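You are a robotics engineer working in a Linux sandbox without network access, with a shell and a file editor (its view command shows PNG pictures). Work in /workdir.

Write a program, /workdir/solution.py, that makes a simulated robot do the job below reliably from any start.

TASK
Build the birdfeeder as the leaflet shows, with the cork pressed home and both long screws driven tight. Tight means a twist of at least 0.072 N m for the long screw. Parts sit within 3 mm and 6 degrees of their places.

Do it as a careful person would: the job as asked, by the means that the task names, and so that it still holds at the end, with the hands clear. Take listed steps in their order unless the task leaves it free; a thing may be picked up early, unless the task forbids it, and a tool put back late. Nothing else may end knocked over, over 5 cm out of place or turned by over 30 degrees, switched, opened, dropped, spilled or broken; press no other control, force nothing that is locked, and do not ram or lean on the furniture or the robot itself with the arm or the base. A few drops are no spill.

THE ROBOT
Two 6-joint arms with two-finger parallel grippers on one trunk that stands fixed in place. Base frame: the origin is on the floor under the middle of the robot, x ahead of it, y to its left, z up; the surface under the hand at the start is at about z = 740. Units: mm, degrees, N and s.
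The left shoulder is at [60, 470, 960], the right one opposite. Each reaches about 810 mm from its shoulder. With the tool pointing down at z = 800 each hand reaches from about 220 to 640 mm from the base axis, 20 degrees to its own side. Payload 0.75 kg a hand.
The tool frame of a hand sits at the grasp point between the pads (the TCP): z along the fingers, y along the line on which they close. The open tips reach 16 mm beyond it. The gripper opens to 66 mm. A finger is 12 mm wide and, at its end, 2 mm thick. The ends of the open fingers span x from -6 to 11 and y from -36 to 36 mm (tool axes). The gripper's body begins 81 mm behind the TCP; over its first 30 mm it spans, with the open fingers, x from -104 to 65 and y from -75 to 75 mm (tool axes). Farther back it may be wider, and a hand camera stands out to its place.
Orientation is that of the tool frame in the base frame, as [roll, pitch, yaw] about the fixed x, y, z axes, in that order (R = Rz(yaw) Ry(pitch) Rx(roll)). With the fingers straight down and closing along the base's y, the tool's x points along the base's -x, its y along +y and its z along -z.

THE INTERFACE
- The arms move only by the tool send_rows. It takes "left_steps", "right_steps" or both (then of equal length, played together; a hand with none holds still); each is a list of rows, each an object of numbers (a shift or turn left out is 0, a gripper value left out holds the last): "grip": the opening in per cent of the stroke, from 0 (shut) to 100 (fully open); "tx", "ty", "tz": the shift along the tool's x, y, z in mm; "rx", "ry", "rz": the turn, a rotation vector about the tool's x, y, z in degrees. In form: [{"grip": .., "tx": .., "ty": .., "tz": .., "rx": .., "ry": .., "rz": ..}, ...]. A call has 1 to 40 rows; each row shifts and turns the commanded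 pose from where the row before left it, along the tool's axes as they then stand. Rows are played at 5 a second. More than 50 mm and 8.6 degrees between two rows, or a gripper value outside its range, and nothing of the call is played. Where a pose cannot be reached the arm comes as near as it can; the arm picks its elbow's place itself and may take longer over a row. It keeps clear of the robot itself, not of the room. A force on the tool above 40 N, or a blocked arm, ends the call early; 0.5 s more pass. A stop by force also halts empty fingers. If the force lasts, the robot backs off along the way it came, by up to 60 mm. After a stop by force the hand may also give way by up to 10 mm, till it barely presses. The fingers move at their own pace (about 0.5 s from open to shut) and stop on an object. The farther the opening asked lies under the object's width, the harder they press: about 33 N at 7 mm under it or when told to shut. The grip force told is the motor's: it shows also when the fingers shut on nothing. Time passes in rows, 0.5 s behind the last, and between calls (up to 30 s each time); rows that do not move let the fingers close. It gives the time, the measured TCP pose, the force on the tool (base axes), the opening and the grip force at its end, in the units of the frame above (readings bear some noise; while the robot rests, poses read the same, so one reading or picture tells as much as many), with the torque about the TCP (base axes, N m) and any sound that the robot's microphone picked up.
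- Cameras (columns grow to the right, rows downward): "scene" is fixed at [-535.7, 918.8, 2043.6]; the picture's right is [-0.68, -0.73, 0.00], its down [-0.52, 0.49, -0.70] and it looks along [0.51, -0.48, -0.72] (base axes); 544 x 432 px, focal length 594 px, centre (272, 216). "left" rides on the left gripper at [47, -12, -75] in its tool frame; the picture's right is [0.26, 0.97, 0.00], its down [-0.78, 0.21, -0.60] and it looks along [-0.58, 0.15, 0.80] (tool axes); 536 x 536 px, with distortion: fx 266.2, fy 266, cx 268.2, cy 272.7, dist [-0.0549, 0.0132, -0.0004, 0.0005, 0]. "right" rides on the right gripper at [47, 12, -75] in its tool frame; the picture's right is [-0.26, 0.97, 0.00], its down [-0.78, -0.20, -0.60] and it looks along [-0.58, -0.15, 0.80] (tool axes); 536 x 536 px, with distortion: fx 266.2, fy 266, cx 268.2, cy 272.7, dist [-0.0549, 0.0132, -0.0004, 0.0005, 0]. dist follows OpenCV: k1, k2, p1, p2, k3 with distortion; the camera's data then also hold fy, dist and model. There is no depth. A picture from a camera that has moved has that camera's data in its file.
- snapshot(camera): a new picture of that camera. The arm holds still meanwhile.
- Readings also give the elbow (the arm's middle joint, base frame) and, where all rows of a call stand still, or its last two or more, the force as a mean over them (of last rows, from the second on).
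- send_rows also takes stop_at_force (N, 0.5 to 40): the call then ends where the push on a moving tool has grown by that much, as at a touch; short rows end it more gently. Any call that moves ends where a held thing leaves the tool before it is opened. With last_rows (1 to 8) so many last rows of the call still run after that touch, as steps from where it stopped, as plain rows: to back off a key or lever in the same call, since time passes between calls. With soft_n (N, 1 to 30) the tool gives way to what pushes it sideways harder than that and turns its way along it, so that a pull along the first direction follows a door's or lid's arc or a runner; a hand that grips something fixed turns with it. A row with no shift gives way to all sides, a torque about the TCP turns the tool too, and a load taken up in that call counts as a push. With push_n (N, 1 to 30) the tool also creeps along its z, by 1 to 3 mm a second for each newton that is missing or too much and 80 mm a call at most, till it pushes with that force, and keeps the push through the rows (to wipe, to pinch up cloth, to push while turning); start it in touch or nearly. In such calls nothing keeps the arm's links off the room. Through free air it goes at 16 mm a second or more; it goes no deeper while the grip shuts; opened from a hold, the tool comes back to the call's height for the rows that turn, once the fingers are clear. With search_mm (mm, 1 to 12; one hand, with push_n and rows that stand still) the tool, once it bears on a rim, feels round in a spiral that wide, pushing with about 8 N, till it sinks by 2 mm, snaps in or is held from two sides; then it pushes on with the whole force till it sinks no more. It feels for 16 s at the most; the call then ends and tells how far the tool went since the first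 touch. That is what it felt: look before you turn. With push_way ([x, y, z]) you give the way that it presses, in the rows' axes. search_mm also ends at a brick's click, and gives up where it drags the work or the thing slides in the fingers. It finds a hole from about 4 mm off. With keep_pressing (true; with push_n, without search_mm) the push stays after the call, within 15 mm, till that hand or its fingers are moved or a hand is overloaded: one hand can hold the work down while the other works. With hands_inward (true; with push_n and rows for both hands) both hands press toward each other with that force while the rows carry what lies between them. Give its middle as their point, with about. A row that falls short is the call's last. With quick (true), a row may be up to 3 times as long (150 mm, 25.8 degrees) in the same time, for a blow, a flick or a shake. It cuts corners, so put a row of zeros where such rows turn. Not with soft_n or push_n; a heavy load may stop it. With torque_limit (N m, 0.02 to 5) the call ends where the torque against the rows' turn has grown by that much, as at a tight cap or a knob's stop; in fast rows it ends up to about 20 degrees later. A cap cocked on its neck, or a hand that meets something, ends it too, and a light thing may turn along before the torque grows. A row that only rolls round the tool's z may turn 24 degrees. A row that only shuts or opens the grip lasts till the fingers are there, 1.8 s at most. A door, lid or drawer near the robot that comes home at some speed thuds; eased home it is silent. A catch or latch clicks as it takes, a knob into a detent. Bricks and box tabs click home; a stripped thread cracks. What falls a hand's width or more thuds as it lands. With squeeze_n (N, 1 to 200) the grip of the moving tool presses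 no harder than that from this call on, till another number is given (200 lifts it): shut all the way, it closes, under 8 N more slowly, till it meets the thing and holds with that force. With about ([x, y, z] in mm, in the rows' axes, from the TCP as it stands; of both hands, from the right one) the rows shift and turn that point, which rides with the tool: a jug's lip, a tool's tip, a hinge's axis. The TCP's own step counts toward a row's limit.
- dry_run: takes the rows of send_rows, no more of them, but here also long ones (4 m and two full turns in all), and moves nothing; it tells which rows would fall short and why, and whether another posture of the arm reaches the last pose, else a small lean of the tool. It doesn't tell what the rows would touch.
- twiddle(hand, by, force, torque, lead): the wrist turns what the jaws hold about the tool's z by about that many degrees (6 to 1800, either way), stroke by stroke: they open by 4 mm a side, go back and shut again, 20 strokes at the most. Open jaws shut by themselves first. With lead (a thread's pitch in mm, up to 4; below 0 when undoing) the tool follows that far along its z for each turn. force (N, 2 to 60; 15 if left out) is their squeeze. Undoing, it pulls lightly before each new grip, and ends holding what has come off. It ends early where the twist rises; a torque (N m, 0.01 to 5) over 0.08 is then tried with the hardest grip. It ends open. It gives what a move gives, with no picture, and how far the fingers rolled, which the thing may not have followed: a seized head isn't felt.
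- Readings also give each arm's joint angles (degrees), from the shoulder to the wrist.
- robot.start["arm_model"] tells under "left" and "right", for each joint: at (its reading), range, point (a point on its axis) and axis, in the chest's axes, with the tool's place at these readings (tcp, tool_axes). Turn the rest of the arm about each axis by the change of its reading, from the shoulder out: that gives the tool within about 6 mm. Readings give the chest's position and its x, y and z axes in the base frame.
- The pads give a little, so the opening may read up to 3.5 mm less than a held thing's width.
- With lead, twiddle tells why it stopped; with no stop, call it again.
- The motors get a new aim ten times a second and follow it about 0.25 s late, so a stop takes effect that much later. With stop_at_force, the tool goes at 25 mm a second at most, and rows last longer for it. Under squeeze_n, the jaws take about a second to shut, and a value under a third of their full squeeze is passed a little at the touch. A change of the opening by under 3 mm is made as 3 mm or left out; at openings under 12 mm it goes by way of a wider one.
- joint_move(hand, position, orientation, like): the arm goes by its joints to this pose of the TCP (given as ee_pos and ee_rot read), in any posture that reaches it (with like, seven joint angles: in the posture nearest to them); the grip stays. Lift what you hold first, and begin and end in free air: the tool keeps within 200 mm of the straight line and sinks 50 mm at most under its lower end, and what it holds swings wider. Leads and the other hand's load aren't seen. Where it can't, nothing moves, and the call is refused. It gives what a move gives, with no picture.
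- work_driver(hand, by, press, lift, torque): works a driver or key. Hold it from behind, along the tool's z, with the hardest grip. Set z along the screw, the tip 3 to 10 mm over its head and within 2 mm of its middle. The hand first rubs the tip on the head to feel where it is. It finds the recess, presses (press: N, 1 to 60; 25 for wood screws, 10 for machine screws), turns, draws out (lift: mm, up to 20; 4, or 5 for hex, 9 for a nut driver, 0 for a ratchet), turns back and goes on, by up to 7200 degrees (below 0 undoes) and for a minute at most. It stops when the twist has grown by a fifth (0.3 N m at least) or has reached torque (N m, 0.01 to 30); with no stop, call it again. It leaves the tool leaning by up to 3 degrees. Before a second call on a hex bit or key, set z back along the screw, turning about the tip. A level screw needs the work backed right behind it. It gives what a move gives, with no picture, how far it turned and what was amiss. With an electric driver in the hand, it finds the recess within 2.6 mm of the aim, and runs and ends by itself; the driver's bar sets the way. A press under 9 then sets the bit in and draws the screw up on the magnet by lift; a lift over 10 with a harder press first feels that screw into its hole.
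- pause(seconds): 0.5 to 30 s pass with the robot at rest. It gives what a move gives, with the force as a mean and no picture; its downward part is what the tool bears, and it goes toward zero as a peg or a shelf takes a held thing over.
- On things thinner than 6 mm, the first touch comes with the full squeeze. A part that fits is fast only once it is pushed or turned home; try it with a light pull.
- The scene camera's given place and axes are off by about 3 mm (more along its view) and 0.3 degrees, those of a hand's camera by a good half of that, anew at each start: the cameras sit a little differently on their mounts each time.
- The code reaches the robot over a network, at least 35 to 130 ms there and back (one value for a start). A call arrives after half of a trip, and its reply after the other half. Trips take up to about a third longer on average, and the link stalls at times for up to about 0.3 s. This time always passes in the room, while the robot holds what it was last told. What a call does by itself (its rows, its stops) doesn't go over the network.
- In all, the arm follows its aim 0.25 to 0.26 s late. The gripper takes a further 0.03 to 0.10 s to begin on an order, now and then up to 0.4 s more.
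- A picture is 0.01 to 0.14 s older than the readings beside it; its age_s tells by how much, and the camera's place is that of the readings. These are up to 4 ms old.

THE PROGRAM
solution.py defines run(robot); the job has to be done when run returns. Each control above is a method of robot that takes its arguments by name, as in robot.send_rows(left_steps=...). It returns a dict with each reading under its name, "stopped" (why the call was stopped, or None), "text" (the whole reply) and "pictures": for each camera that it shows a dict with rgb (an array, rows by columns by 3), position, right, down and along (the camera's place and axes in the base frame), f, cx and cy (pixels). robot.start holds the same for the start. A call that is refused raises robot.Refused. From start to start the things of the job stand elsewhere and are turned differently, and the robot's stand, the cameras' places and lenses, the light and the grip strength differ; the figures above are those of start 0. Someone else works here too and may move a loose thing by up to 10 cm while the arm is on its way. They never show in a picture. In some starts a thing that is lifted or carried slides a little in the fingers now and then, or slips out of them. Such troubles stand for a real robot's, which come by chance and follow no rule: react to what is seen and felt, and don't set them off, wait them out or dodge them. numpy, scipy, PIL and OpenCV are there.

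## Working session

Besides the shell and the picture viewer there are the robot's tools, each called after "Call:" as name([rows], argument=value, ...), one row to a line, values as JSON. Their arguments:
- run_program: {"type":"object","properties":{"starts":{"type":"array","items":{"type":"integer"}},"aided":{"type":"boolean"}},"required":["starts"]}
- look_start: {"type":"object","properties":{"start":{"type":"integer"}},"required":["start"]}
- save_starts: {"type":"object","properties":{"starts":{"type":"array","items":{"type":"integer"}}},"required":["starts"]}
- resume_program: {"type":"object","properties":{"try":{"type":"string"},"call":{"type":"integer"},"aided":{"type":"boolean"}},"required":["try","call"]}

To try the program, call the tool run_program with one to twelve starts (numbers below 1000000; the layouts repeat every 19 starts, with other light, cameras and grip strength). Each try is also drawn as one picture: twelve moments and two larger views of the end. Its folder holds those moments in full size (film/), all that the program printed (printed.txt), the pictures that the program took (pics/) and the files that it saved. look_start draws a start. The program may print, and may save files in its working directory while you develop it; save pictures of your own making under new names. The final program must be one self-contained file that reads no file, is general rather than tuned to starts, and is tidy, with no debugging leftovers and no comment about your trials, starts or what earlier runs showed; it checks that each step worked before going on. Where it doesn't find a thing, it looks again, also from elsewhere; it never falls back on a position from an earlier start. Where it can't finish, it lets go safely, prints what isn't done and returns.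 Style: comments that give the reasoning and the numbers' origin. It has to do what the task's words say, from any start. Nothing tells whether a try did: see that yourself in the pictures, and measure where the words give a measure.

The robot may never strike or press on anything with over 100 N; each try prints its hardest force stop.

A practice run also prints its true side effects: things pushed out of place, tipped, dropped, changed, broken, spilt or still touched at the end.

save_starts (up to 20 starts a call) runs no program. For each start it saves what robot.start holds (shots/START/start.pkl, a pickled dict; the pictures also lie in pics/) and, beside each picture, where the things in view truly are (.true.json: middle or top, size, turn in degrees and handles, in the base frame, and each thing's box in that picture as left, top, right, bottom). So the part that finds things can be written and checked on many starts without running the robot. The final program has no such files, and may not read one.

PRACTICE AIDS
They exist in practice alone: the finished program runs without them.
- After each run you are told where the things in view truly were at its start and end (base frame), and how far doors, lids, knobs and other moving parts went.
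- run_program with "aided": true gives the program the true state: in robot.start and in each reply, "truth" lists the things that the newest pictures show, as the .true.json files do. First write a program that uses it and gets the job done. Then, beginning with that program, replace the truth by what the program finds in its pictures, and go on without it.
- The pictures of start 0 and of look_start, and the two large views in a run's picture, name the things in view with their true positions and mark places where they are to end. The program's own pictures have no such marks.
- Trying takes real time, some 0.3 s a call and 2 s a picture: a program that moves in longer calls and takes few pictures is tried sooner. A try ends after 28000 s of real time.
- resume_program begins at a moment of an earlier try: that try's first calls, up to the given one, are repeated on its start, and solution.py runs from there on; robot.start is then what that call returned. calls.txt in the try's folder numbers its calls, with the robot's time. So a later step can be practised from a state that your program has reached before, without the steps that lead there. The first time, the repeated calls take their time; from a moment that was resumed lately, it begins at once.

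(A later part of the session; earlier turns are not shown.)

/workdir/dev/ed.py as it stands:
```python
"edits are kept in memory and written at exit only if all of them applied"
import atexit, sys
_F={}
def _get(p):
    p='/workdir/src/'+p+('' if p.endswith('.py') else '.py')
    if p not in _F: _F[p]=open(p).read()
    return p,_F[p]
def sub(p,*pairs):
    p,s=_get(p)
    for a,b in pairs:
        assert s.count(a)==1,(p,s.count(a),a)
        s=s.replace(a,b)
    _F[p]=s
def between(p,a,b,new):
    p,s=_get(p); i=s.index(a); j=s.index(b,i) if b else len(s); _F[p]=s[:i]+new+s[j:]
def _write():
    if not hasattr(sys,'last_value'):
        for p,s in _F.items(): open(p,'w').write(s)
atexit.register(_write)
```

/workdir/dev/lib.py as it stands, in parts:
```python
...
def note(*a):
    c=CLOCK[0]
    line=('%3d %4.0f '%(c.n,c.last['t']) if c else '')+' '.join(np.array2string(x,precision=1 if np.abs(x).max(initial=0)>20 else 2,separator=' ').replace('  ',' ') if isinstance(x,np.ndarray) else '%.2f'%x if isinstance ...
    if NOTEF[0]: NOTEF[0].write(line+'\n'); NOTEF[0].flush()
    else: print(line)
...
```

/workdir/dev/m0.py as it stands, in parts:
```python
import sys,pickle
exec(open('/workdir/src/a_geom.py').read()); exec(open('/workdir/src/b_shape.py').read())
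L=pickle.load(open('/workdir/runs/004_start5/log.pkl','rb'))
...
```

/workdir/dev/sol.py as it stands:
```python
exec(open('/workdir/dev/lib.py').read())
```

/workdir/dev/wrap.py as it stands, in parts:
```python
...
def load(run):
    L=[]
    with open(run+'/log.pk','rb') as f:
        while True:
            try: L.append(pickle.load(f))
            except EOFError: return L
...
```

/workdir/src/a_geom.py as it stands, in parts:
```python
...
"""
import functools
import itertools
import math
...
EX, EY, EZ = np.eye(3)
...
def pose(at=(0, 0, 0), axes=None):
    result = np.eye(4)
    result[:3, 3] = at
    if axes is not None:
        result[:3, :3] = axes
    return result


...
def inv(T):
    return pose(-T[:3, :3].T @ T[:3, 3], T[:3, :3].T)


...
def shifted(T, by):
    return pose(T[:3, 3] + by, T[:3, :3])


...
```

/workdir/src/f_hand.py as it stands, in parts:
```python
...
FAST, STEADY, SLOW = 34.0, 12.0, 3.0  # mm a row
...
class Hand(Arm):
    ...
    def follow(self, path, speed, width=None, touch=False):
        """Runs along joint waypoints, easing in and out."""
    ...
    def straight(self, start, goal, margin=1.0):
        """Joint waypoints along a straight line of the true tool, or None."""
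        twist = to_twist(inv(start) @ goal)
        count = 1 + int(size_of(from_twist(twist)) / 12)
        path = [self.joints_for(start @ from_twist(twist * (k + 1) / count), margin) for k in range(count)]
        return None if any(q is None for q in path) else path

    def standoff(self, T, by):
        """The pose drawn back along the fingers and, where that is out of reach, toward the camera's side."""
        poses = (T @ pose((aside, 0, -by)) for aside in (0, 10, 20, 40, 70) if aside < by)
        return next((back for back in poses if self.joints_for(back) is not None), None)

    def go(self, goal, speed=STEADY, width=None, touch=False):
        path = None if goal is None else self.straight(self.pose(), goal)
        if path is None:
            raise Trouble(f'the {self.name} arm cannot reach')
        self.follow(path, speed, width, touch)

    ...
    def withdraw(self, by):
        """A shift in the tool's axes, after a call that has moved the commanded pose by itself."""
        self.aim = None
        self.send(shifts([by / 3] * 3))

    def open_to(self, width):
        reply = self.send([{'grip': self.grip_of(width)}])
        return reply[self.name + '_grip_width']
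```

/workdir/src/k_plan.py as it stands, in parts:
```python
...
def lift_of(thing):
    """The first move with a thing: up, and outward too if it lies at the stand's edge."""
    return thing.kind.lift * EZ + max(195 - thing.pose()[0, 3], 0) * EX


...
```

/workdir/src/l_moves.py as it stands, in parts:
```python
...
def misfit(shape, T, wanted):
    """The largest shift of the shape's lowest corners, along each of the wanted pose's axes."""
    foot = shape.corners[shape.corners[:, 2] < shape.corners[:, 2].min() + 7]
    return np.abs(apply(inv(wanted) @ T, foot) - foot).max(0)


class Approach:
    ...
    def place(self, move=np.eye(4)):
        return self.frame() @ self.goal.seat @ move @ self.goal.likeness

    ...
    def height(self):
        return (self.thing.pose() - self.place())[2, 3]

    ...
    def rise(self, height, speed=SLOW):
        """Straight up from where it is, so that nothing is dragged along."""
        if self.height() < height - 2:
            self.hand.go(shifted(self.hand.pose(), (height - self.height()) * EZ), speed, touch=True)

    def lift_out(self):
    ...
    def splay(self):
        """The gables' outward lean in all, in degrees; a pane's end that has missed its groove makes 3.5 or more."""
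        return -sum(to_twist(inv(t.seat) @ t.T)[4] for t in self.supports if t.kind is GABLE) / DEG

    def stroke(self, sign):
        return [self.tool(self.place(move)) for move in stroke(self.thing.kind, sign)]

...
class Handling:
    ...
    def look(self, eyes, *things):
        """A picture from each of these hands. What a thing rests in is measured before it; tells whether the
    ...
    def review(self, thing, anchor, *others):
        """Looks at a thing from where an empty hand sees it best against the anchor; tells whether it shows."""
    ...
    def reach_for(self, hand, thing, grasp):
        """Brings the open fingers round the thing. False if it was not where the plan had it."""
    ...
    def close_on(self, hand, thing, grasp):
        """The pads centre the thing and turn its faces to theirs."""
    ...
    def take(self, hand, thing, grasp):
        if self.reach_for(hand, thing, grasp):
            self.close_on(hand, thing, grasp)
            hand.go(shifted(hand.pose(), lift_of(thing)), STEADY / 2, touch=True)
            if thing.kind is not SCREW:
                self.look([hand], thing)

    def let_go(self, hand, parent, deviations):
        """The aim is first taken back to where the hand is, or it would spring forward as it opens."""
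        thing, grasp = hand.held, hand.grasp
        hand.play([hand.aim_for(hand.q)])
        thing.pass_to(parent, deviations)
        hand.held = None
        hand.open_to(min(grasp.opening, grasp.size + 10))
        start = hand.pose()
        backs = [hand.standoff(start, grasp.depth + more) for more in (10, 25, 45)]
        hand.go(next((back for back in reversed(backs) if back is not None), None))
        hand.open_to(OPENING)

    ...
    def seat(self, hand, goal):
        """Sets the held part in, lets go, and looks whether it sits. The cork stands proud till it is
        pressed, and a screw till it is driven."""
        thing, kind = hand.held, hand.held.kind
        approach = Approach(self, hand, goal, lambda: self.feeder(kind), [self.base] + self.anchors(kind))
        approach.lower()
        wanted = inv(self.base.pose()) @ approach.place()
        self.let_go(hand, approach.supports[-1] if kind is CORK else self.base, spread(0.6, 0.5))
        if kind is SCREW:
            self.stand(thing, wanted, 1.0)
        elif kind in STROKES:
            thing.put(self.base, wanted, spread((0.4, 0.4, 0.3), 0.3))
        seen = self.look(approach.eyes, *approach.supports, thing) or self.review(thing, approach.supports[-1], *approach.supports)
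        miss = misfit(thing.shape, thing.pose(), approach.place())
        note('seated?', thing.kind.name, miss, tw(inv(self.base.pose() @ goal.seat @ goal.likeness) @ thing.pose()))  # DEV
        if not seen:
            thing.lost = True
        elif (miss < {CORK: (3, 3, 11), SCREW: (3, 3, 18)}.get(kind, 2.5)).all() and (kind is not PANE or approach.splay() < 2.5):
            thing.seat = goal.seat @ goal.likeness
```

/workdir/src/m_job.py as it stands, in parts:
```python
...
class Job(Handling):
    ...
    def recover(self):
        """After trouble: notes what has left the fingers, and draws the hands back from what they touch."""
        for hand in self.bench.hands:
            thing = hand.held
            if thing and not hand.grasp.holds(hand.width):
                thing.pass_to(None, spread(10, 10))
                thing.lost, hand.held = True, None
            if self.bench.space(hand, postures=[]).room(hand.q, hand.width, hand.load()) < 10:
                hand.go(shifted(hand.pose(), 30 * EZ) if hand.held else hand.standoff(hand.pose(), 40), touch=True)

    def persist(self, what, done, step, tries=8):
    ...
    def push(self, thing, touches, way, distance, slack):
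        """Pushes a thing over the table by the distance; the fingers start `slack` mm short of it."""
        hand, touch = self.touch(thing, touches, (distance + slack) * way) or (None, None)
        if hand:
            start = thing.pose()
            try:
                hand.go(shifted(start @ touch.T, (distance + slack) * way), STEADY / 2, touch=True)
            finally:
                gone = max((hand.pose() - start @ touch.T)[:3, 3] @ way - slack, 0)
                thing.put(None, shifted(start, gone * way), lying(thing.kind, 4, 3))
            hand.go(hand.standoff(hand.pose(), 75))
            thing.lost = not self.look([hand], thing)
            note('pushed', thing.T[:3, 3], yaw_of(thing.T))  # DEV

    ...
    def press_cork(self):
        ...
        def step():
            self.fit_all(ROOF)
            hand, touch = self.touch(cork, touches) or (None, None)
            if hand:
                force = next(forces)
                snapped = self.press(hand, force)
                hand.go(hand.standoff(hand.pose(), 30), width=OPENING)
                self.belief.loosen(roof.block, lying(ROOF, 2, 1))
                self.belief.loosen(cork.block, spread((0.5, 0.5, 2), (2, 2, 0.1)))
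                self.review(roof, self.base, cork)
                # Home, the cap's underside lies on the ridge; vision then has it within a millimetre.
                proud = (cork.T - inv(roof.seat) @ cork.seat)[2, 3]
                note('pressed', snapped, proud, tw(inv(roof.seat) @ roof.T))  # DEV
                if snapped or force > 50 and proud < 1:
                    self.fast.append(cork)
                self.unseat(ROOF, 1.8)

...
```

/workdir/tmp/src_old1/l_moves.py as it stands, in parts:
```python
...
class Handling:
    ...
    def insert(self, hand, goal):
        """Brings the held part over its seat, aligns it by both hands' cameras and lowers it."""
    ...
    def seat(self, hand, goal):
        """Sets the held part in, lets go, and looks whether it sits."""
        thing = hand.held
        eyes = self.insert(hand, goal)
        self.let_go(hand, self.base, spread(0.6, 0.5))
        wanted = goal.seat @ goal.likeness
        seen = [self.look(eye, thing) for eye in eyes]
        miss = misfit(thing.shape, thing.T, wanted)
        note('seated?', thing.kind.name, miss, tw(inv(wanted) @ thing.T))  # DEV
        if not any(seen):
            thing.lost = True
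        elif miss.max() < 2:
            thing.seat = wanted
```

```bash
cd /workdir && cat dev/tr.py dev/ck.py; grep -n "drive\|heard" runs/041_start112/notes.txt | cut -c1-220 | tail -40
```

```text
"python dev/tr.py RUN first last names [all]: notes merged with the truth (centre in the base's true frame or, with @, the room's)"
import sys, glob, pickle, numpy as np, re
sys.path.insert(0,'/workdir/dev')
import wrap as W
run=glob.glob('/workdir/runs/'+sys.argv[1]+'*')[0]; a,b=int(sys.argv[2]),int(sys.argv[3]); names=sys.argv[4].split(',')
L=W.load(run); N=open(run+'/notes.txt').read().split('\n')
first=int(N[0].split()[0]) if L[0][2]['t']>0 else 0
notes={}
for l in N:
    m=re.match(r'\s*(\d+)\s+(\d+) (.*)',l)
    if m and (len(sys.argv)>5 or not re.match(r'  see(?!.*MOVED)|  settle|watch',m[3])): notes.setdefault(int(m[1]),[]).append(re.sub(r' +',' ',m[3]))
base=None; prev=None
for n in range(max(first,0),min(b+1,len(L)+first)):
    name,k,r=L[n-first]; tr=r.get('truth',[])
    for t in tr:
        if t['name']=='feeder base': base=t
    if n<a: continue
    out=[]
    for nm in names:
        for t in tr:
            if nm.strip('@') in t['name'] and 'yaw' in t and 'driver' not in t['name'].replace(nm.strip('@'),'') :
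                c=np.array(t['centre']); yaw=t['yaw']
                if '@' not in nm:
                    y=np.radians((base['yaw']+180)%180-180 if base['yaw']>0 else base['yaw']); d=c-base['centre']
                    if np.hypot(*d[:2])>200: continue
                    c=[d[0]*np.cos(y)+d[1]*np.sin(y),-d[0]*np.sin(y)+d[1]*np.cos(y),c[2]-740]; yaw=(yaw-base['yaw']+90)%180-90
                out.append('%s(%.0f %.0f %.0f y%.0f t%s)'%(nm[:3],*c,yaw,t.get('tilt')))
    s=' '.join(out); show=s!=prev; prev=s
    if n in notes or show: print(n,name[:4],'; '.join(notes.get(n,[]))[:170],('|| '+s) if show else '')
"load a checkpoint offline: job, L, first = open_ck('019',438); view(n) gives the picture of call n as a View"
import sys; sys.path.insert(0,'/workdir/dev')
import sol, harness, wrap as W
from sol import *
def open_ck(run,n):
    global L,first,job
    run=glob.glob('/workdir/runs/'+run+'*')[0]; L=W.load(run)
    first=int(open(run+'/notes.txt').readline().split()[0]) if L[0][2]['t']>0 else 0
    job=harness.restore(f'{run}/ck{n}.pk',None); return job,L,first
def view(n):
    (nm,p),=W.unpack(L[n-first][2])['pictures'].items(); h=getattr(job.bench,nm)
    w=next(l[2][nm+'_grip_width'] for l in L[n-first::-1] if nm+'_grip_width' in l[2])
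    return View(h,p,h.solve(given_pose(p)@inv(h.mount)),w)
def crop(v,things,centre,r=40,size=480,draw=True):
    c=v.lens.project(apply(inv(v.pose()),[centre]))[0]; sc=size/(2*r)
    M=np.array([[-sc,0,size/2+sc*c[0]],[0,-sc,size/2+sc*c[1]]])
    im=cv2.warpAffine(np.clip(v.image,0,255).astype(np.uint8)[:,:,::-1],M,(size,size),flags=cv2.INTER_CUBIC)
    for i,t in enumerate(things if draw else []):
        T=inv(v.pose())@t.pose(); rows=v.visible(t.shape,T,job.bench.screens(v,t)[:-1])
        for u,w in v.lens.project(apply(T,rows[:,:3]))@M[:,:2].T+M[:,2]:
            cv2.circle(im,(int(round(u)),int(round(w))),2,[(0,255,255),(255,255,0),(0,0,255),(255,0,255)][i%4],-1)
    return im
8: 32   87 find driver 0.6436782 0.53 [ 527.4 -332.3 746. ] 87.96
9: 32   87 find driver block 0.2633948 0.47 [ 526.6 -374.9 740. ] 90.10
342:342  837 heard snap
497:466 1148 plan driver right cost 1.21 grasp [ 0. 0. 90.]  goal [ 343. -231.7 885.4] 90.00 0.00
498:468 1155   see r driver block  168 [-0.82 2.33 -0.24 0.  -0.03 -0.14]
499:468 1155   see r driver  84 [ 0.55 -1.15 0.17 0.4  0.29 -0.6 ]
500:470 1159   see r driver block  212 [-0.1 -0.3 -0.36 0.01 -0.04 0. ]
501:470 1159   see r driver MOVED 119 > 159 [ 0.66 -1.59 0.3 -0.61 -0.21 0.4 ]
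505:473 1169 grip driver 41.50 [-0.23 -0.14 -0.36 -0.04 0.05 0.17]
506:475 1174   see r driver MOVED 110 > 167 [-0.59 -2.35 -1.65 -0.82 0.34 -0.16]
512:478 1179   see rl driver  440 [ 1.53 1.33 0.07 0.54 -0.57 -0.36]
520:483 1186   see rl driver  460 [ 0.19 0.09 0.01 0.04 -0.07 -0.04]
523:485 1193 drive 0 None [0.11, -0.02, 0.11] [7.1, 4.4, 8.1] 8.25 [ 0.34 -0.3 -6.02 -1.32 -1.05 0.14]
524:486 1195 drive 0 None [0.2, -0.09, 0.08] [7.3, 5.0, 7.5] 9.86 [-0.01 -0.24 -7.62 -1.52 -1.15 0.13]
525:487 1198 drive 0 None [0.2, -0.17, 0.08] [7.2, 5.2, 8.0] 11.54 [ 0.21 -0.4 -9.31 -1.73 -1.34 0.13]
526:488 1200 heard click
527:488 1200 drive 0 None [-0.01, -0.17, 0.35] [5.4, 4.8, 10.3] 11.99 [ 0.91 2.42 -9.75 -1.82 -1.06 1.12]
529:489 1202 plan driver right cost 0.60 grasp [ 0. 0. 90.]  goal [341.9 -82. 887.6] 30.00 0.00
535:496 1229   see rl driver MOVED 157 > 419 [ 0.11 -3.63 3.32 -1.68 0.06 2.13]
544:501 1239   see rl driver  418 [ 0.03 0.04 -0.18 0.01 0.02 0.06]
547:503 1245 drive 0 None [-0.1, 0.05, 0.03] [7.2, 8.2, 11.1] 1.23 [ 1.97 -0.58 -1.09 0.63 -1.65 -0.12]
548:504 1248 drive 0 None [-0.05, 0.05, 0.01] [5.9, 8.0, 9.1] 1.21 [ 1.93 -0.49 -1.07 0.73 -1.75 -0.13]
549:505 1252 drive 1 None [0.01, -0.1, 0.07] [4.4, 4.4, 15.4] 1.23 [ 1.56 -1.13 -1.09 1.15 -2.89 -0.22]
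550:506 1256 drive 2 None [0.05, 0.02, 0.11] [4.8, 3.2, 17.2] 1.50 [ 1.19 -1.2 -1.36 1.24 -2.99 -0.23]
551:507 1260 drive 3 None [-0.05, 0.04, 0.14] [3.8, 3.5, 14.6] 1.40 [ 1.24 -1.1 -1.26 1.25 -3.  -0.13]
552:508 1265 drive 4 None [-0.03, -0.1, 0.15] [3.1, 2.5, 17.3] 1.50 [ 1.47 -0.89 -1.36 1.25 -3.  -0.13]
559:512 1279 plan driver right cost 0.24 grasp [ 0. 0. 90.]  goal [343.5 -81.8 887.6] 0.00 0.00
565:520 1304   see rl driver  419 [-0.19 0.11 0.01 0.05 0.09 -0.01]
573:524 1311   see rl driver  415 [-0.09 0.06 -0.05 0.03 0.04 -0.11]
577:527 1319 drive 0 None [-0.19, 0.15, 0.03] [3.8, 6.7, 9.2] 3.33 [ 0.85 -0.1 -3.07 0.93 -0.89 0.15]
578:528 1322 drive 0 None [-0.1, 0.08, 0.01] [5.1, 7.4, 8.9] 5.51 [ 0.64 0.01 -5.24 1.12 -1.  0.13]
579:529 1324 drive 0 None [-0.02, -0.01, 0.02] [6.0, 7.7, 7.5] 6.87 [ 0.73 0.32 -6.61 1.31 -1.12 0.11]
580:530 1327 heard click
581:530 1327 drive 0 None [-0.08, -0.14, 0.43] [5.9, 9.3, 10.6] 7.83 [ 0.35 1.4 -7.57 1.51 -1.63 1.26]
582:531 1328 ===== putting the driver away
584:536 1340   see rl driver block  309 [ 0.23 0.1 -0.19 0.01 -0.03 0.02]
585:536 1340   see rl driver  134 [-0.  -0.  -0.  0.01 -0.  -0.01]
589:540 1346   see rl driver block  324 [ 0.08 -0.07 -0.24 -0.01 -0.04 0. ]
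590:540 1346   see rl driver  144 [ 0.02 -0.  0.  0.  -0.01 -0.01]
```

```bash
cd /workdir && cat > tmp/a.py <<'E'
import sys; sys.path.insert(0,'dev')
import wrap as W, numpy as np
for run,rng,h in (('runs/041_start109',range(179,190),'left'),('runs/041_start110',range(514,535),'right')):
    L=W.load(run)
    for n in rng:
        if n<len(L):
            name,k,r=L[n]
            if h+'_ee_pos' in r: print(n,name,r[h+'_ee_pos'],r[h+'_ee_rot'],r[h+'_joint angles'],r[h+'_grip_width'],r['stopped'],r[h+'_force'])
E
python tmp/a.py; python dev/tr.py 041_start107 370 400 hanger@ all | cut -c1-220
```

```text
179 send_rows [328.1, -97.6, 858.6] [177.2, -34.6, -0.2] [74.5, 56.6, 0.0, 43.6, -34.5, 70.0, -97.4] 17.4 None [-1.6, 4.9, -1.3]
182 send_rows [328.6, -97.6, 862.2] [177.0, -34.7, 0.3] [74.5, 56.5, 0.0, 43.0, -34.6, 70.6, -97.2] 17.4 None [-4.3, 13.2, -1.2]
183 send_rows [327.5, -98.1, 855.7] [177.4, -34.6, -0.1] [74.6, 57.2, 0.0, 42.9, -34.6, 70.4, -97.2] 17.4 None [4.2, -12.8, -1.4]
184 send_rows [333.5, -99.7, 846.6] [-179.1, -30.6, -1.8] [73.2, 63.9, 0.0, 29.9, -29.9, 78.2, -104.2] 17.4 None [2.1, -8.8, 0.7]
187 joint_move [334.5, -101.0, 851.1] [-179.2, -30.7, -1.5] [73.2, 64.8, 0.0, 27.2, -29.9, 79.8, -104.8] 17.4 None [-7.6, 23.6, -0.3]
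188 send_rows [353.0, -30.4, 1004.8] [160.6, -6.3, 61.6] [65.2, 40.3, 0.0, 41.7, -16.5, 85.9, -54.8] 17.4 None [-4.5, 8.3, -3.8]
189 send_rows [447.7, 9.5, 997.6] [-160.7, -14.1, -142.5] [44.7, 41.1, 0.0, 42.5, 16.1, 78.9, 83.9] 17.4 None [-14.8, 14.5, -6.2]
516 send_rows [581.5, -285.2, 972.2] [176.7, -4.1, 176.1] [17.9, 50.7, 0.0, 26.4, 4.8, 105.5, 23.0] 41.6 None [15.7, 5.0, 0.1]
517 send_rows [581.2, -285.2, 972.3] [176.7, -4.2, 176.1] [17.9, 50.6, 0.0, 26.5, 4.8, 105.5, 23.0] 41.6 None [11.6, 3.5, -1.8]
518 send_rows [578.2, -285.5, 984.4] [176.5, -3.7, 176.1] [17.9, 49.3, 0.0, 26.7, 4.8, 106.1, 23.1] 41.6 None [-15.6, -6.1, -8.5]
521 send_rows [579.2, -284.9, 967.1] [176.5, -3.9, 176.1] [17.9, 48.3, 0.0, 31.9, 4.8, 102.1, 22.8] 41.6 None [7.7, 1.8, -3.9]
522 send_rows [579.6, -285.3, 970.1] [176.6, -3.6, 176.1] [17.9, 48.1, 0.0, 31.7, 4.6, 102.3, 22.8] 41.6 None [-9.9, -3.3, -7.8]
525 send_rows [578.9, -285.2, 961.9] [176.4, -3.3, 175.9] [17.9, 46.8, 0.0, 35.8, 4.6, 99.2, 22.8] 41.6 None [-3.9, -1.9, -5.0]
526 send_rows [584.0, -285.0, 944.2] [176.3, -4.9, 175.8] [17.5, 50.0, 0.0, 33.1, 5.4, 100.0, 22.6] 41.6 None [-0.2, 0.3, -3.3]
527 send_rows [583.8, -284.8, 924.3] [176.2, -4.8, 175.7] [17.6, 49.3, 0.0, 38.4, 5.4, 95.4, 22.3] 41.6 None [-15.0, -4.2, -7.7]
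528 send_rows [584.0, -284.1, 903.1] [176.5, -4.9, 175.5] [17.7, 49.6, 0.0, 41.8, 5.2, 91.9, 22.3] 41.6 None [1.3, 0.8, -4.1]
529 send_rows [583.9, -284.0, 905.0] [176.5, -4.9, 175.5] [17.7, 49.6, 0.0, 41.4, 5.2, 92.3, 22.3] 41.6 None [-14.3, -4.8, -7.8]
530 send_rows [584.7, -283.8, 903.3] [176.4, -4.7, 175.5] [17.7, 49.6, 0.0, 41.8, 5.2, 91.6, 22.3] 51.7 None [21.6, 8.1, 1.5]
531 send_rows [521.2, -281.8, 1042.6] [176.5, -4.8, 176.4] [20.1, 33.5, 0.0, 44.3, 5.3, 105.2, 25.1] 51.7 None [9.4, 4.4, 3.3]
532 send_rows [520.8, -281.9, 1042.9] [176.5, -4.9, 176.4] [20.1, 33.5, 0.0, 44.3, 5.4, 105.4, 25.1] 65.7 None [1.0, 0.7, 0.0]
533 joint_move [520.5, -282.0, 1042.9] [176.5, -5.0, 176.4] [20.1, 33.5, 0.0, 44.3, 5.4, 105.5, 25.1] 65.7 None [-5.3, -1.5, -4.8]
534 send_rows [292.7, -462.5, 1068.5] [175.5, -0.2, 177.1] [-2.0, -23.9, 0.0, 112.1, 4.5, 91.9, 1.0] 65.7 None [3.8, -1.0, 0.5]
370 join  || han(641 -254 771 y92 t0)
371 send watch left 17 [0.93 0.99 1.06]; watch right 39 [0.96 0.98 1.04] 
373 snap  see l base 688 [-0.16 0.21 0.11 -0.03 -0. 0.03];  see l roof 508 [-0.39 -0.04 0.01 -0.02 -0.02 -0.21];  see l cork 66 [-0.1 0.1 -1.42 -0.47 0.36 -0. ]; pressed True 0.43 
376 snap  see r hanger 234 [ 2.63 15.84 0.02 -0. -0.01 0.09];  slide hanger 195 193 [-10. -0.] 
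378 snap  see r hanger MOVED 0 > 125 [ 3.58 6.66 -0.01 0.07 -0. 0.16];  slide hanger 89 102 [22. 0.];  see r hanger 140 [-0.75 0.03 -0.03 0.05 -0.01 -0.02]; ===== the hanger; TROU 
379 send ===== the hanger 
385 snap still hanger 0.32; TROUBLE the hanger it is out of reach; ===== the hanger 
392 snap still hanger 0.40; TROUBLE the hanger it is out of reach; ===== the hanger 
398 snap still hanger 0.28; find hanger 0.17309457 0.30 [ 534.1 -425.3 740. ] 90.39; find hanger 0.16752633 0.35 [ 640.2 -256.3 740. ] 92.06; find hanger 0.15557702 0.29 [ 532.4 - 
400 snap  see r hanger 389 [ 0.63 -0.02 -0.26 0.04 -0.03 -0.19];  slide hanger 371 201 [-6. -0.] 
```

```bash
cd /workdir && grep -n "=====\|TROUBLE\|seated\|heard" runs/041_start111/notes.txt | cut -c1-170 | sed -n 8,40p; grep -h "seated? pane\|seated? gable\|seated? wedge\|seated? perch" runs/04[01]_*/notes.txt runs/03[89]_*/notes.txt | awk '{print $4}' | sort | uniq -c; cat > tmp/a.py <<'E'
import glob,re,numpy as np,collections
D=collections.defaultdict(list)
for f in glob.glob('runs/0[34]*_start*/notes.txt'):
    for l in open(f):
        m=re.search(r'seated\? (\w+) \[([^\]]*)\]',l)
        if m: D[m[1]].append(([float(x) for x in m[2].split()],f.split('/')[1],l.split()[0]))
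for k,v in D.items():
    a=np.array([x[0] for x in v]); print(k,len(a),'med',np.median(a,0),'p95',np.percentile(a,95,axis=0).round(2))
    for x in sorted(v,key=lambda x:-max(x[0]))[:5]: print('    ',x)
E
python tmp/a.py
```

```text
125:141  370 ===== the gable
149:170  449 seated? gable [0.37 0.58 0.09] [0.17 0.45 0.02 0.03 0.03 0.22]
150:170  449 ===== the gable
174:200  529 seated? gable [0.08 0.33 0.43] [-0.07 -0.22 0.33 0.14 -0.17 0. ]
175:200  529 ===== the pane
211:228  589 seated? pane [0.62 0.81 2.54] [-0.61 -0.55 1.3  0.27 -1.01 0.16]
212:228  589 ===== the pane
248:258  657 seated? pane [ 0.28 0.6 11.44] [-0.03 -0.21 -5.4 -0.24 4.83 -0.23]
249:258  657 ===== the pane
284:286  716 seated? pane [ 0.35 3.88 12.25] [-0.04 -3.68 -5.4 -1.85 5.46 0.02]
285:286  716 ===== the pane
319:309  770 TROUBLE the pane the left arm cannot reach
320:310  774 ===== the pane
348:331  823 seated? pane [ 0.04 0.99 12.15] [ 0.05  0.47 -11.16  1.95 -0.75  0.32]
349:331  823 ===== the pane
385:360  890 seated? pane [ 0.05 0.32 11.51] [ 0.11 -0.39 -11.08 -0.35  0.27  0.07]
386:360  890 ===== the pane
422:390  957 seated? pane [ 0.03 0.9 12.23] [ 0.04  0.76 -11.21  1.93 -0.79  0.04]
423:390  957 ===== the pane
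454:414 1009 heard thud
459:417 1010 seated? pane [ 0.01 8.8 17.63] [ 0.05 -8.84 17.45 2.04 -0.17 -0.02]
460:417 1010 ===== the pane
469:425 1033 TROUBLE the pane the grasp missed the pane
470:425 1033 ===== the pane
481:439 1060 TROUBLE the pane the grasp missed the pane
     23 gable
     29 pane
     24 perch
     12 wedge
wedge 25 med [0.53 0.39 0.67] p95 [1.21 0.73 2.59]
     ([1.26, 0.63, 2.69], '030_start85', '97')
     ([0.72, 0.48, 2.64], '030_start88', '96')
     ([1.01, 0.53, 2.37], '041_start107', '94')
     ([0.78, 0.39, 2.23], '041_start106', '61')
     ([0.3, 0.5, 2.18], '030_start88', '154')
perch 48 med [0.12  0.355 0.22 ] p95 [0.41 0.63 0.44]
     ([1.15, 0.14, 1.18], '030_start84', '149')
     ([0.12, 0.72, 0.35], '036_start85', '219')
     ([0.29, 0.67, 0.37], '041_start107', '189')
     ([0.15, 0.64, 0.34], '035_start66', '168')
     ([0.1, 0.6, 0.23], '030_start85', '166')
gable 41 med [0.22 0.22 0.21] p95 [0.48 0.5  0.37]
     ([0.37, 0.58, 0.09], '041_start111', '170')
     ([0.51, 0.51, 0.2], '030_start87', '222')
     ([0.26, 0.5, 0.3], '041_start108', '204')
     ([0.2, 0.49, 0.14], '041_start107', '213')
     ([0.48, 0.1, 0.17], '030_start86', '186')
pane 47 med [0.01 0.56 0.35] p95 [ 0.33  1.16 12.21]
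     ([0.01, 8.8, 17.63], '041_start111', '417')
     ([0.35, 3.88, 12.25], '041_start111', '286')
     ([0.03, 0.9, 12.23], '041_start111', '390')
     ([0.04, 0.99, 12.15], '041_start111', '331')
     ([0.05, 0.32, 11.51], '041_start111', '360')
roof 21 med [0.43 0.52 0.35] p95 [0.87 1.2  0.64]
     ([0.56, 1.29, 0.32], '030_start86', '309')
     ([0.6, 1.2, 0.32], '041_start108', '297')
     ([0.31, 1.07, 0.42], '041_start117', '339')
     ([0.74, 0.97, 0.64], '041_start112', '302')
     ([0.36, 0.94, 0.78], '030_start87', '377')
cork 19 med [0.15 0.32 2.01] p95 [0.52 0.63 2.51]
     ([0.15, 0.53, 2.52], '030_start86', '335')
     ([0.15, 0.24, 2.51], '041_start108', '335')
     ([0.26, 1.11, 2.17], '041_start107', '362')
     ([1.06, 0.28, 2.14], '041_start115', '302')
     ([0.14, 0.07, 2.07], '041_start116', '410')
hanger 20 med [0.675 1.14  0.65 ] p95 [1.57 2.48 1.34]
     ([0.6, 3.12, 0.4], '041_start114', '388')
     ([0.57, 2.45, 0.27], '041_start114', '418')
     ([0.25, 2.42, 0.53], '030_start81', '367')
     ([2.39, 1.05, 0.82], '030_start99', '376')
     ([0.75, 0.47, 2.1], '041_start117', '403')
screw 38 med [0.02  0.04  1.655] p95 [0.11 0.09 2.32]
     ([0.02, 0.02, 2.4], '030_start81', '397')
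     ([0.02, 0.07, 2.35], '030_start81', '434')
     ([0.01, 0.06, 2.31], '030_start99', '418')
     ([0.0, 0.07, 2.26], '030_start82', '401')
     ([0.02, 0.02, 2.17], '041_start115', '414')
```

```bash
cd /workdir && head -20 src/a_geom.py && cat > tmp/e.py <<'E'
exec(open('dev/ed.py').read())
sub('f_hand.py',
("""    def open_to(self, width):
""","""    def retreat(self, goal, speed=STEADY):
        \"\"\"A shift away from the work. Where it is out of reach, the robot goes as far as it can.\"\"\"
        path = self.straight(self.pose(), goal)
        if path is None:
            self.withdraw((inv(self.pose()) @ goal)[:3, 3])
        else:
            self.follow(path, speed, touch=True)

    def back_off(self, *distances):
        \"\"\"Draws the fingers back by the first of the distances that is within reach.\"\"\"
        backs = [self.standoff(self.pose(), by) for by in distances] + [self.pose() @ pose(-distances[-1] * EZ)]
        self.retreat(next(back for back in backs if back is not None))

    def open_to(self, width):
"""))
sub('k_plan.py',
("""    \"\"\"The first move with a thing: up, and outward too if it lies at the stand's edge.\"\"\"
    return thing.kind.lift * EZ + max(195 - thing.pose()[0, 3], 0) * EX
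""","""    \"\"\"The first move with a thing: up, right out of the feeder if it sticks in that, and outward too if it
    lies at the stand's edge.\"\"\"
    kind, lift = thing.kind, thing.kind.lift
    if isinstance(thing.parent, Thing) and thing.parent.kind is BASE:
        lift = max(SEATS[kind][0][2, 3] + kind.entry + 10 - thing.T[2, 3], 25)
    return lift * EZ + max(195 - thing.pose()[0, 3], 0) * EX
"""))
sub('l_moves.py',
("""            self.hand.go(shifted(self.hand.pose(), (height - self.height()) * EZ), speed, touch=True)
""","""            self.hand.retreat(shifted(self.hand.pose(), (height - self.height()) * EZ), speed)
"""),
("""        if self.reach_for(hand, thing, grasp):
            self.close_on(hand, thing, grasp)
            hand.go(shifted(hand.pose(), lift_of(thing)), STEADY / 2, touch=True)
""","""        if self.reach_for(hand, thing, grasp):
            lift = lift_of(thing)
            self.close_on(hand, thing, grasp)
            hand.retreat(shifted(hand.pose(), lift), STEADY / 2)
"""),
("""        start = hand.pose()
        backs = [hand.standoff(start, grasp.depth + more) for more in (10, 25, 45)]
        hand.go(next((back for back in reversed(backs) if back is not None), None))
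""","""        hand.back_off(*(grasp.depth + more for more in (45, 25, 10)))
"""),
("""        seen = self.look(approach.eyes, *approach.supports, thing) or self.review(thing, approach.supports[-1], *approach.supports)
        miss = misfit(thing.shape, thing.pose(), approach.place())
        note('seated?', thing.kind.name, miss, tw(inv(self.base.pose() @ goal.seat @ goal.likeness) @ thing.pose()))  # DEV
        if not seen:
            thing.lost = True
        elif (miss < {CORK: (3, 3, 11), SCREW: (3, 3, 18)}.get(kind, 2.5)).all() and (kind is not PANE or approach.splay() < 2.5):
            thing.seat = goal.seat @ goal.likeness
""","""        seen = self.look(approach.eyes, *approach.supports, thing)
        if not (seen and approach.sits()):
            # One pair of pictures can mislead, and taking a part out again has its own risks.
            seen = self.review(thing, approach.supports[-1], *approach.supports) or seen
        thing.lost = not seen
        if seen and approach.sits():
            thing.seat = goal.seat @ goal.likeness
"""),
("""        \"\"\"Sets the held part in, lets go, and looks whether it sits. The cork stands proud till it is
        pressed, and a screw till it is driven.\"\"\"
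""","""        \"\"\"Sets the held part in, lets go, and looks whether it sits.\"\"\"
"""),
("""    def stroke(self, sign):
        return [self.tool""","""    def sits(self):
        \"\"\"The cork stands proud till it is pressed, and a screw till it is driven. Heights of the wedge's and a
        pane's corners show only to 2.5 mm, but out of its seat either would stand 5 mm high or more.\"\"\"
        kind = self.thing.kind
        miss = misfit(kind.shape, self.thing.pose(), self.place())
        note('seated?', kind.name, miss, tw(inv(self.supports[0].pose() @ self.goal.seat @ self.goal.likeness) @ self.thing.pose()))  # DEV
        limits = {CORK: (3, 3, 11), SCREW: (3, 3, 18), WEDGE: (2.5, 2.5, 3.8), PANE: (2.5, 2.5, 4.5)}
        return (miss < limits.get(kind, 2.5)).all() and (kind is not PANE or self.splay() < 2.5)

    def stroke(self, sign):
        return [self.tool"""))
sub('m_job.py',
("""                hand.go(shifted(hand.pose(), 30 * EZ) if hand.held else hand.standoff(hand.pose(), 40), touch=True)
""","""                with contextlib.suppress(Trouble):
                    hand.retreat(shifted(hand.pose(), 30 * EZ)) if hand.held else hand.back_off(40)
"""),
("""            hand.go(hand.standoff(hand.pose(), 75))
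""","""            hand.back_off(75, 40)
"""),
("""                hand.go(hand.standoff(hand.pose(), 30), width=OPENING)
""","""                hand.back_off(30)
                hand.open_to(OPENING)
"""))
sub('a_geom.py',("import functools\n","import contextlib\nimport functools\n"))
E
python tmp/e.py && python -c "
import sys; sys.path.insert(0,'dev'); import sol"
```

```text
"""Builds the birdfeeder in the leaflet's order: base, wedge, perches, gables, panes, roof, cork, hanger, screws.

The seats leave half a millimetre of play, while the arms' readings are off by millimetres and degrees. So
every part has a model of its edges, which is fitted to the hand cameras' pictures, and one filter learns
from these fits both where the things are and how the arms err. Each part is measured against its seat
while it is held, led in by touch, and looked at again after it has been let go. A step that fails is
repeated from however things then stand.
"""
import functools
import itertools
import math

import cv2
import numpy as np
from scipy.spatial import ConvexHull
from scipy.spatial.transform import Rotation

# ----------------------------------------------------------------------------
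# Poses: 4 x 4 matrices in mm. A twist is (shift in mm, rotation vector in rad).
# ----------------------------------------------------------------------------
```

```bash
cd /workdir && echo '{"troubles":8}' > tmp/cfg.json; cat solution.py; grep -H "stopped:" runs/*/printed.txt | cut -c1-220 | tail -40; ls runs | wc -l
```

```text
import sys
sys.path.insert(0,'/workdir/dev')
from harness import run
runs/015_start20/printed.txt:the pane: the left arm was stopped: stopped in row 31 (left hand): the force on the tool passed its limit at 41 N (the readings are from after the stop); the commanded pose is now the measure
runs/028_start69/printed.txt:the base: the left arm was stopped: stopped in row 1 (left hand): the held thing left the tool; the commanded pose is now the measured one
runs/028_start71/printed.txt:the perch: the left arm was stopped: stopped in row 18 (left hand): the held thing left the tool; the commanded pose is now the measured one
runs/028_start74/printed.txt:the gable: the left arm was stopped: stopped in row 10 (left hand): the held thing left the tool; the commanded pose is now the measured one
runs/030_start85/printed.txt:the perch: the left arm was stopped: stopped in row 3 (left hand): the held thing left the tool; the commanded pose is now the measured one
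runs/030_start88/printed.txt:the gable: the left arm was stopped: stopped in row 10 (left hand): the held thing left the tool; the commanded pose is now the measured one
runs/041_start116/printed.txt:the gable: the left arm was stopped: stopped in row 5 (left hand): the held thing left the tool; the commanded pose is now the measured one
105
```

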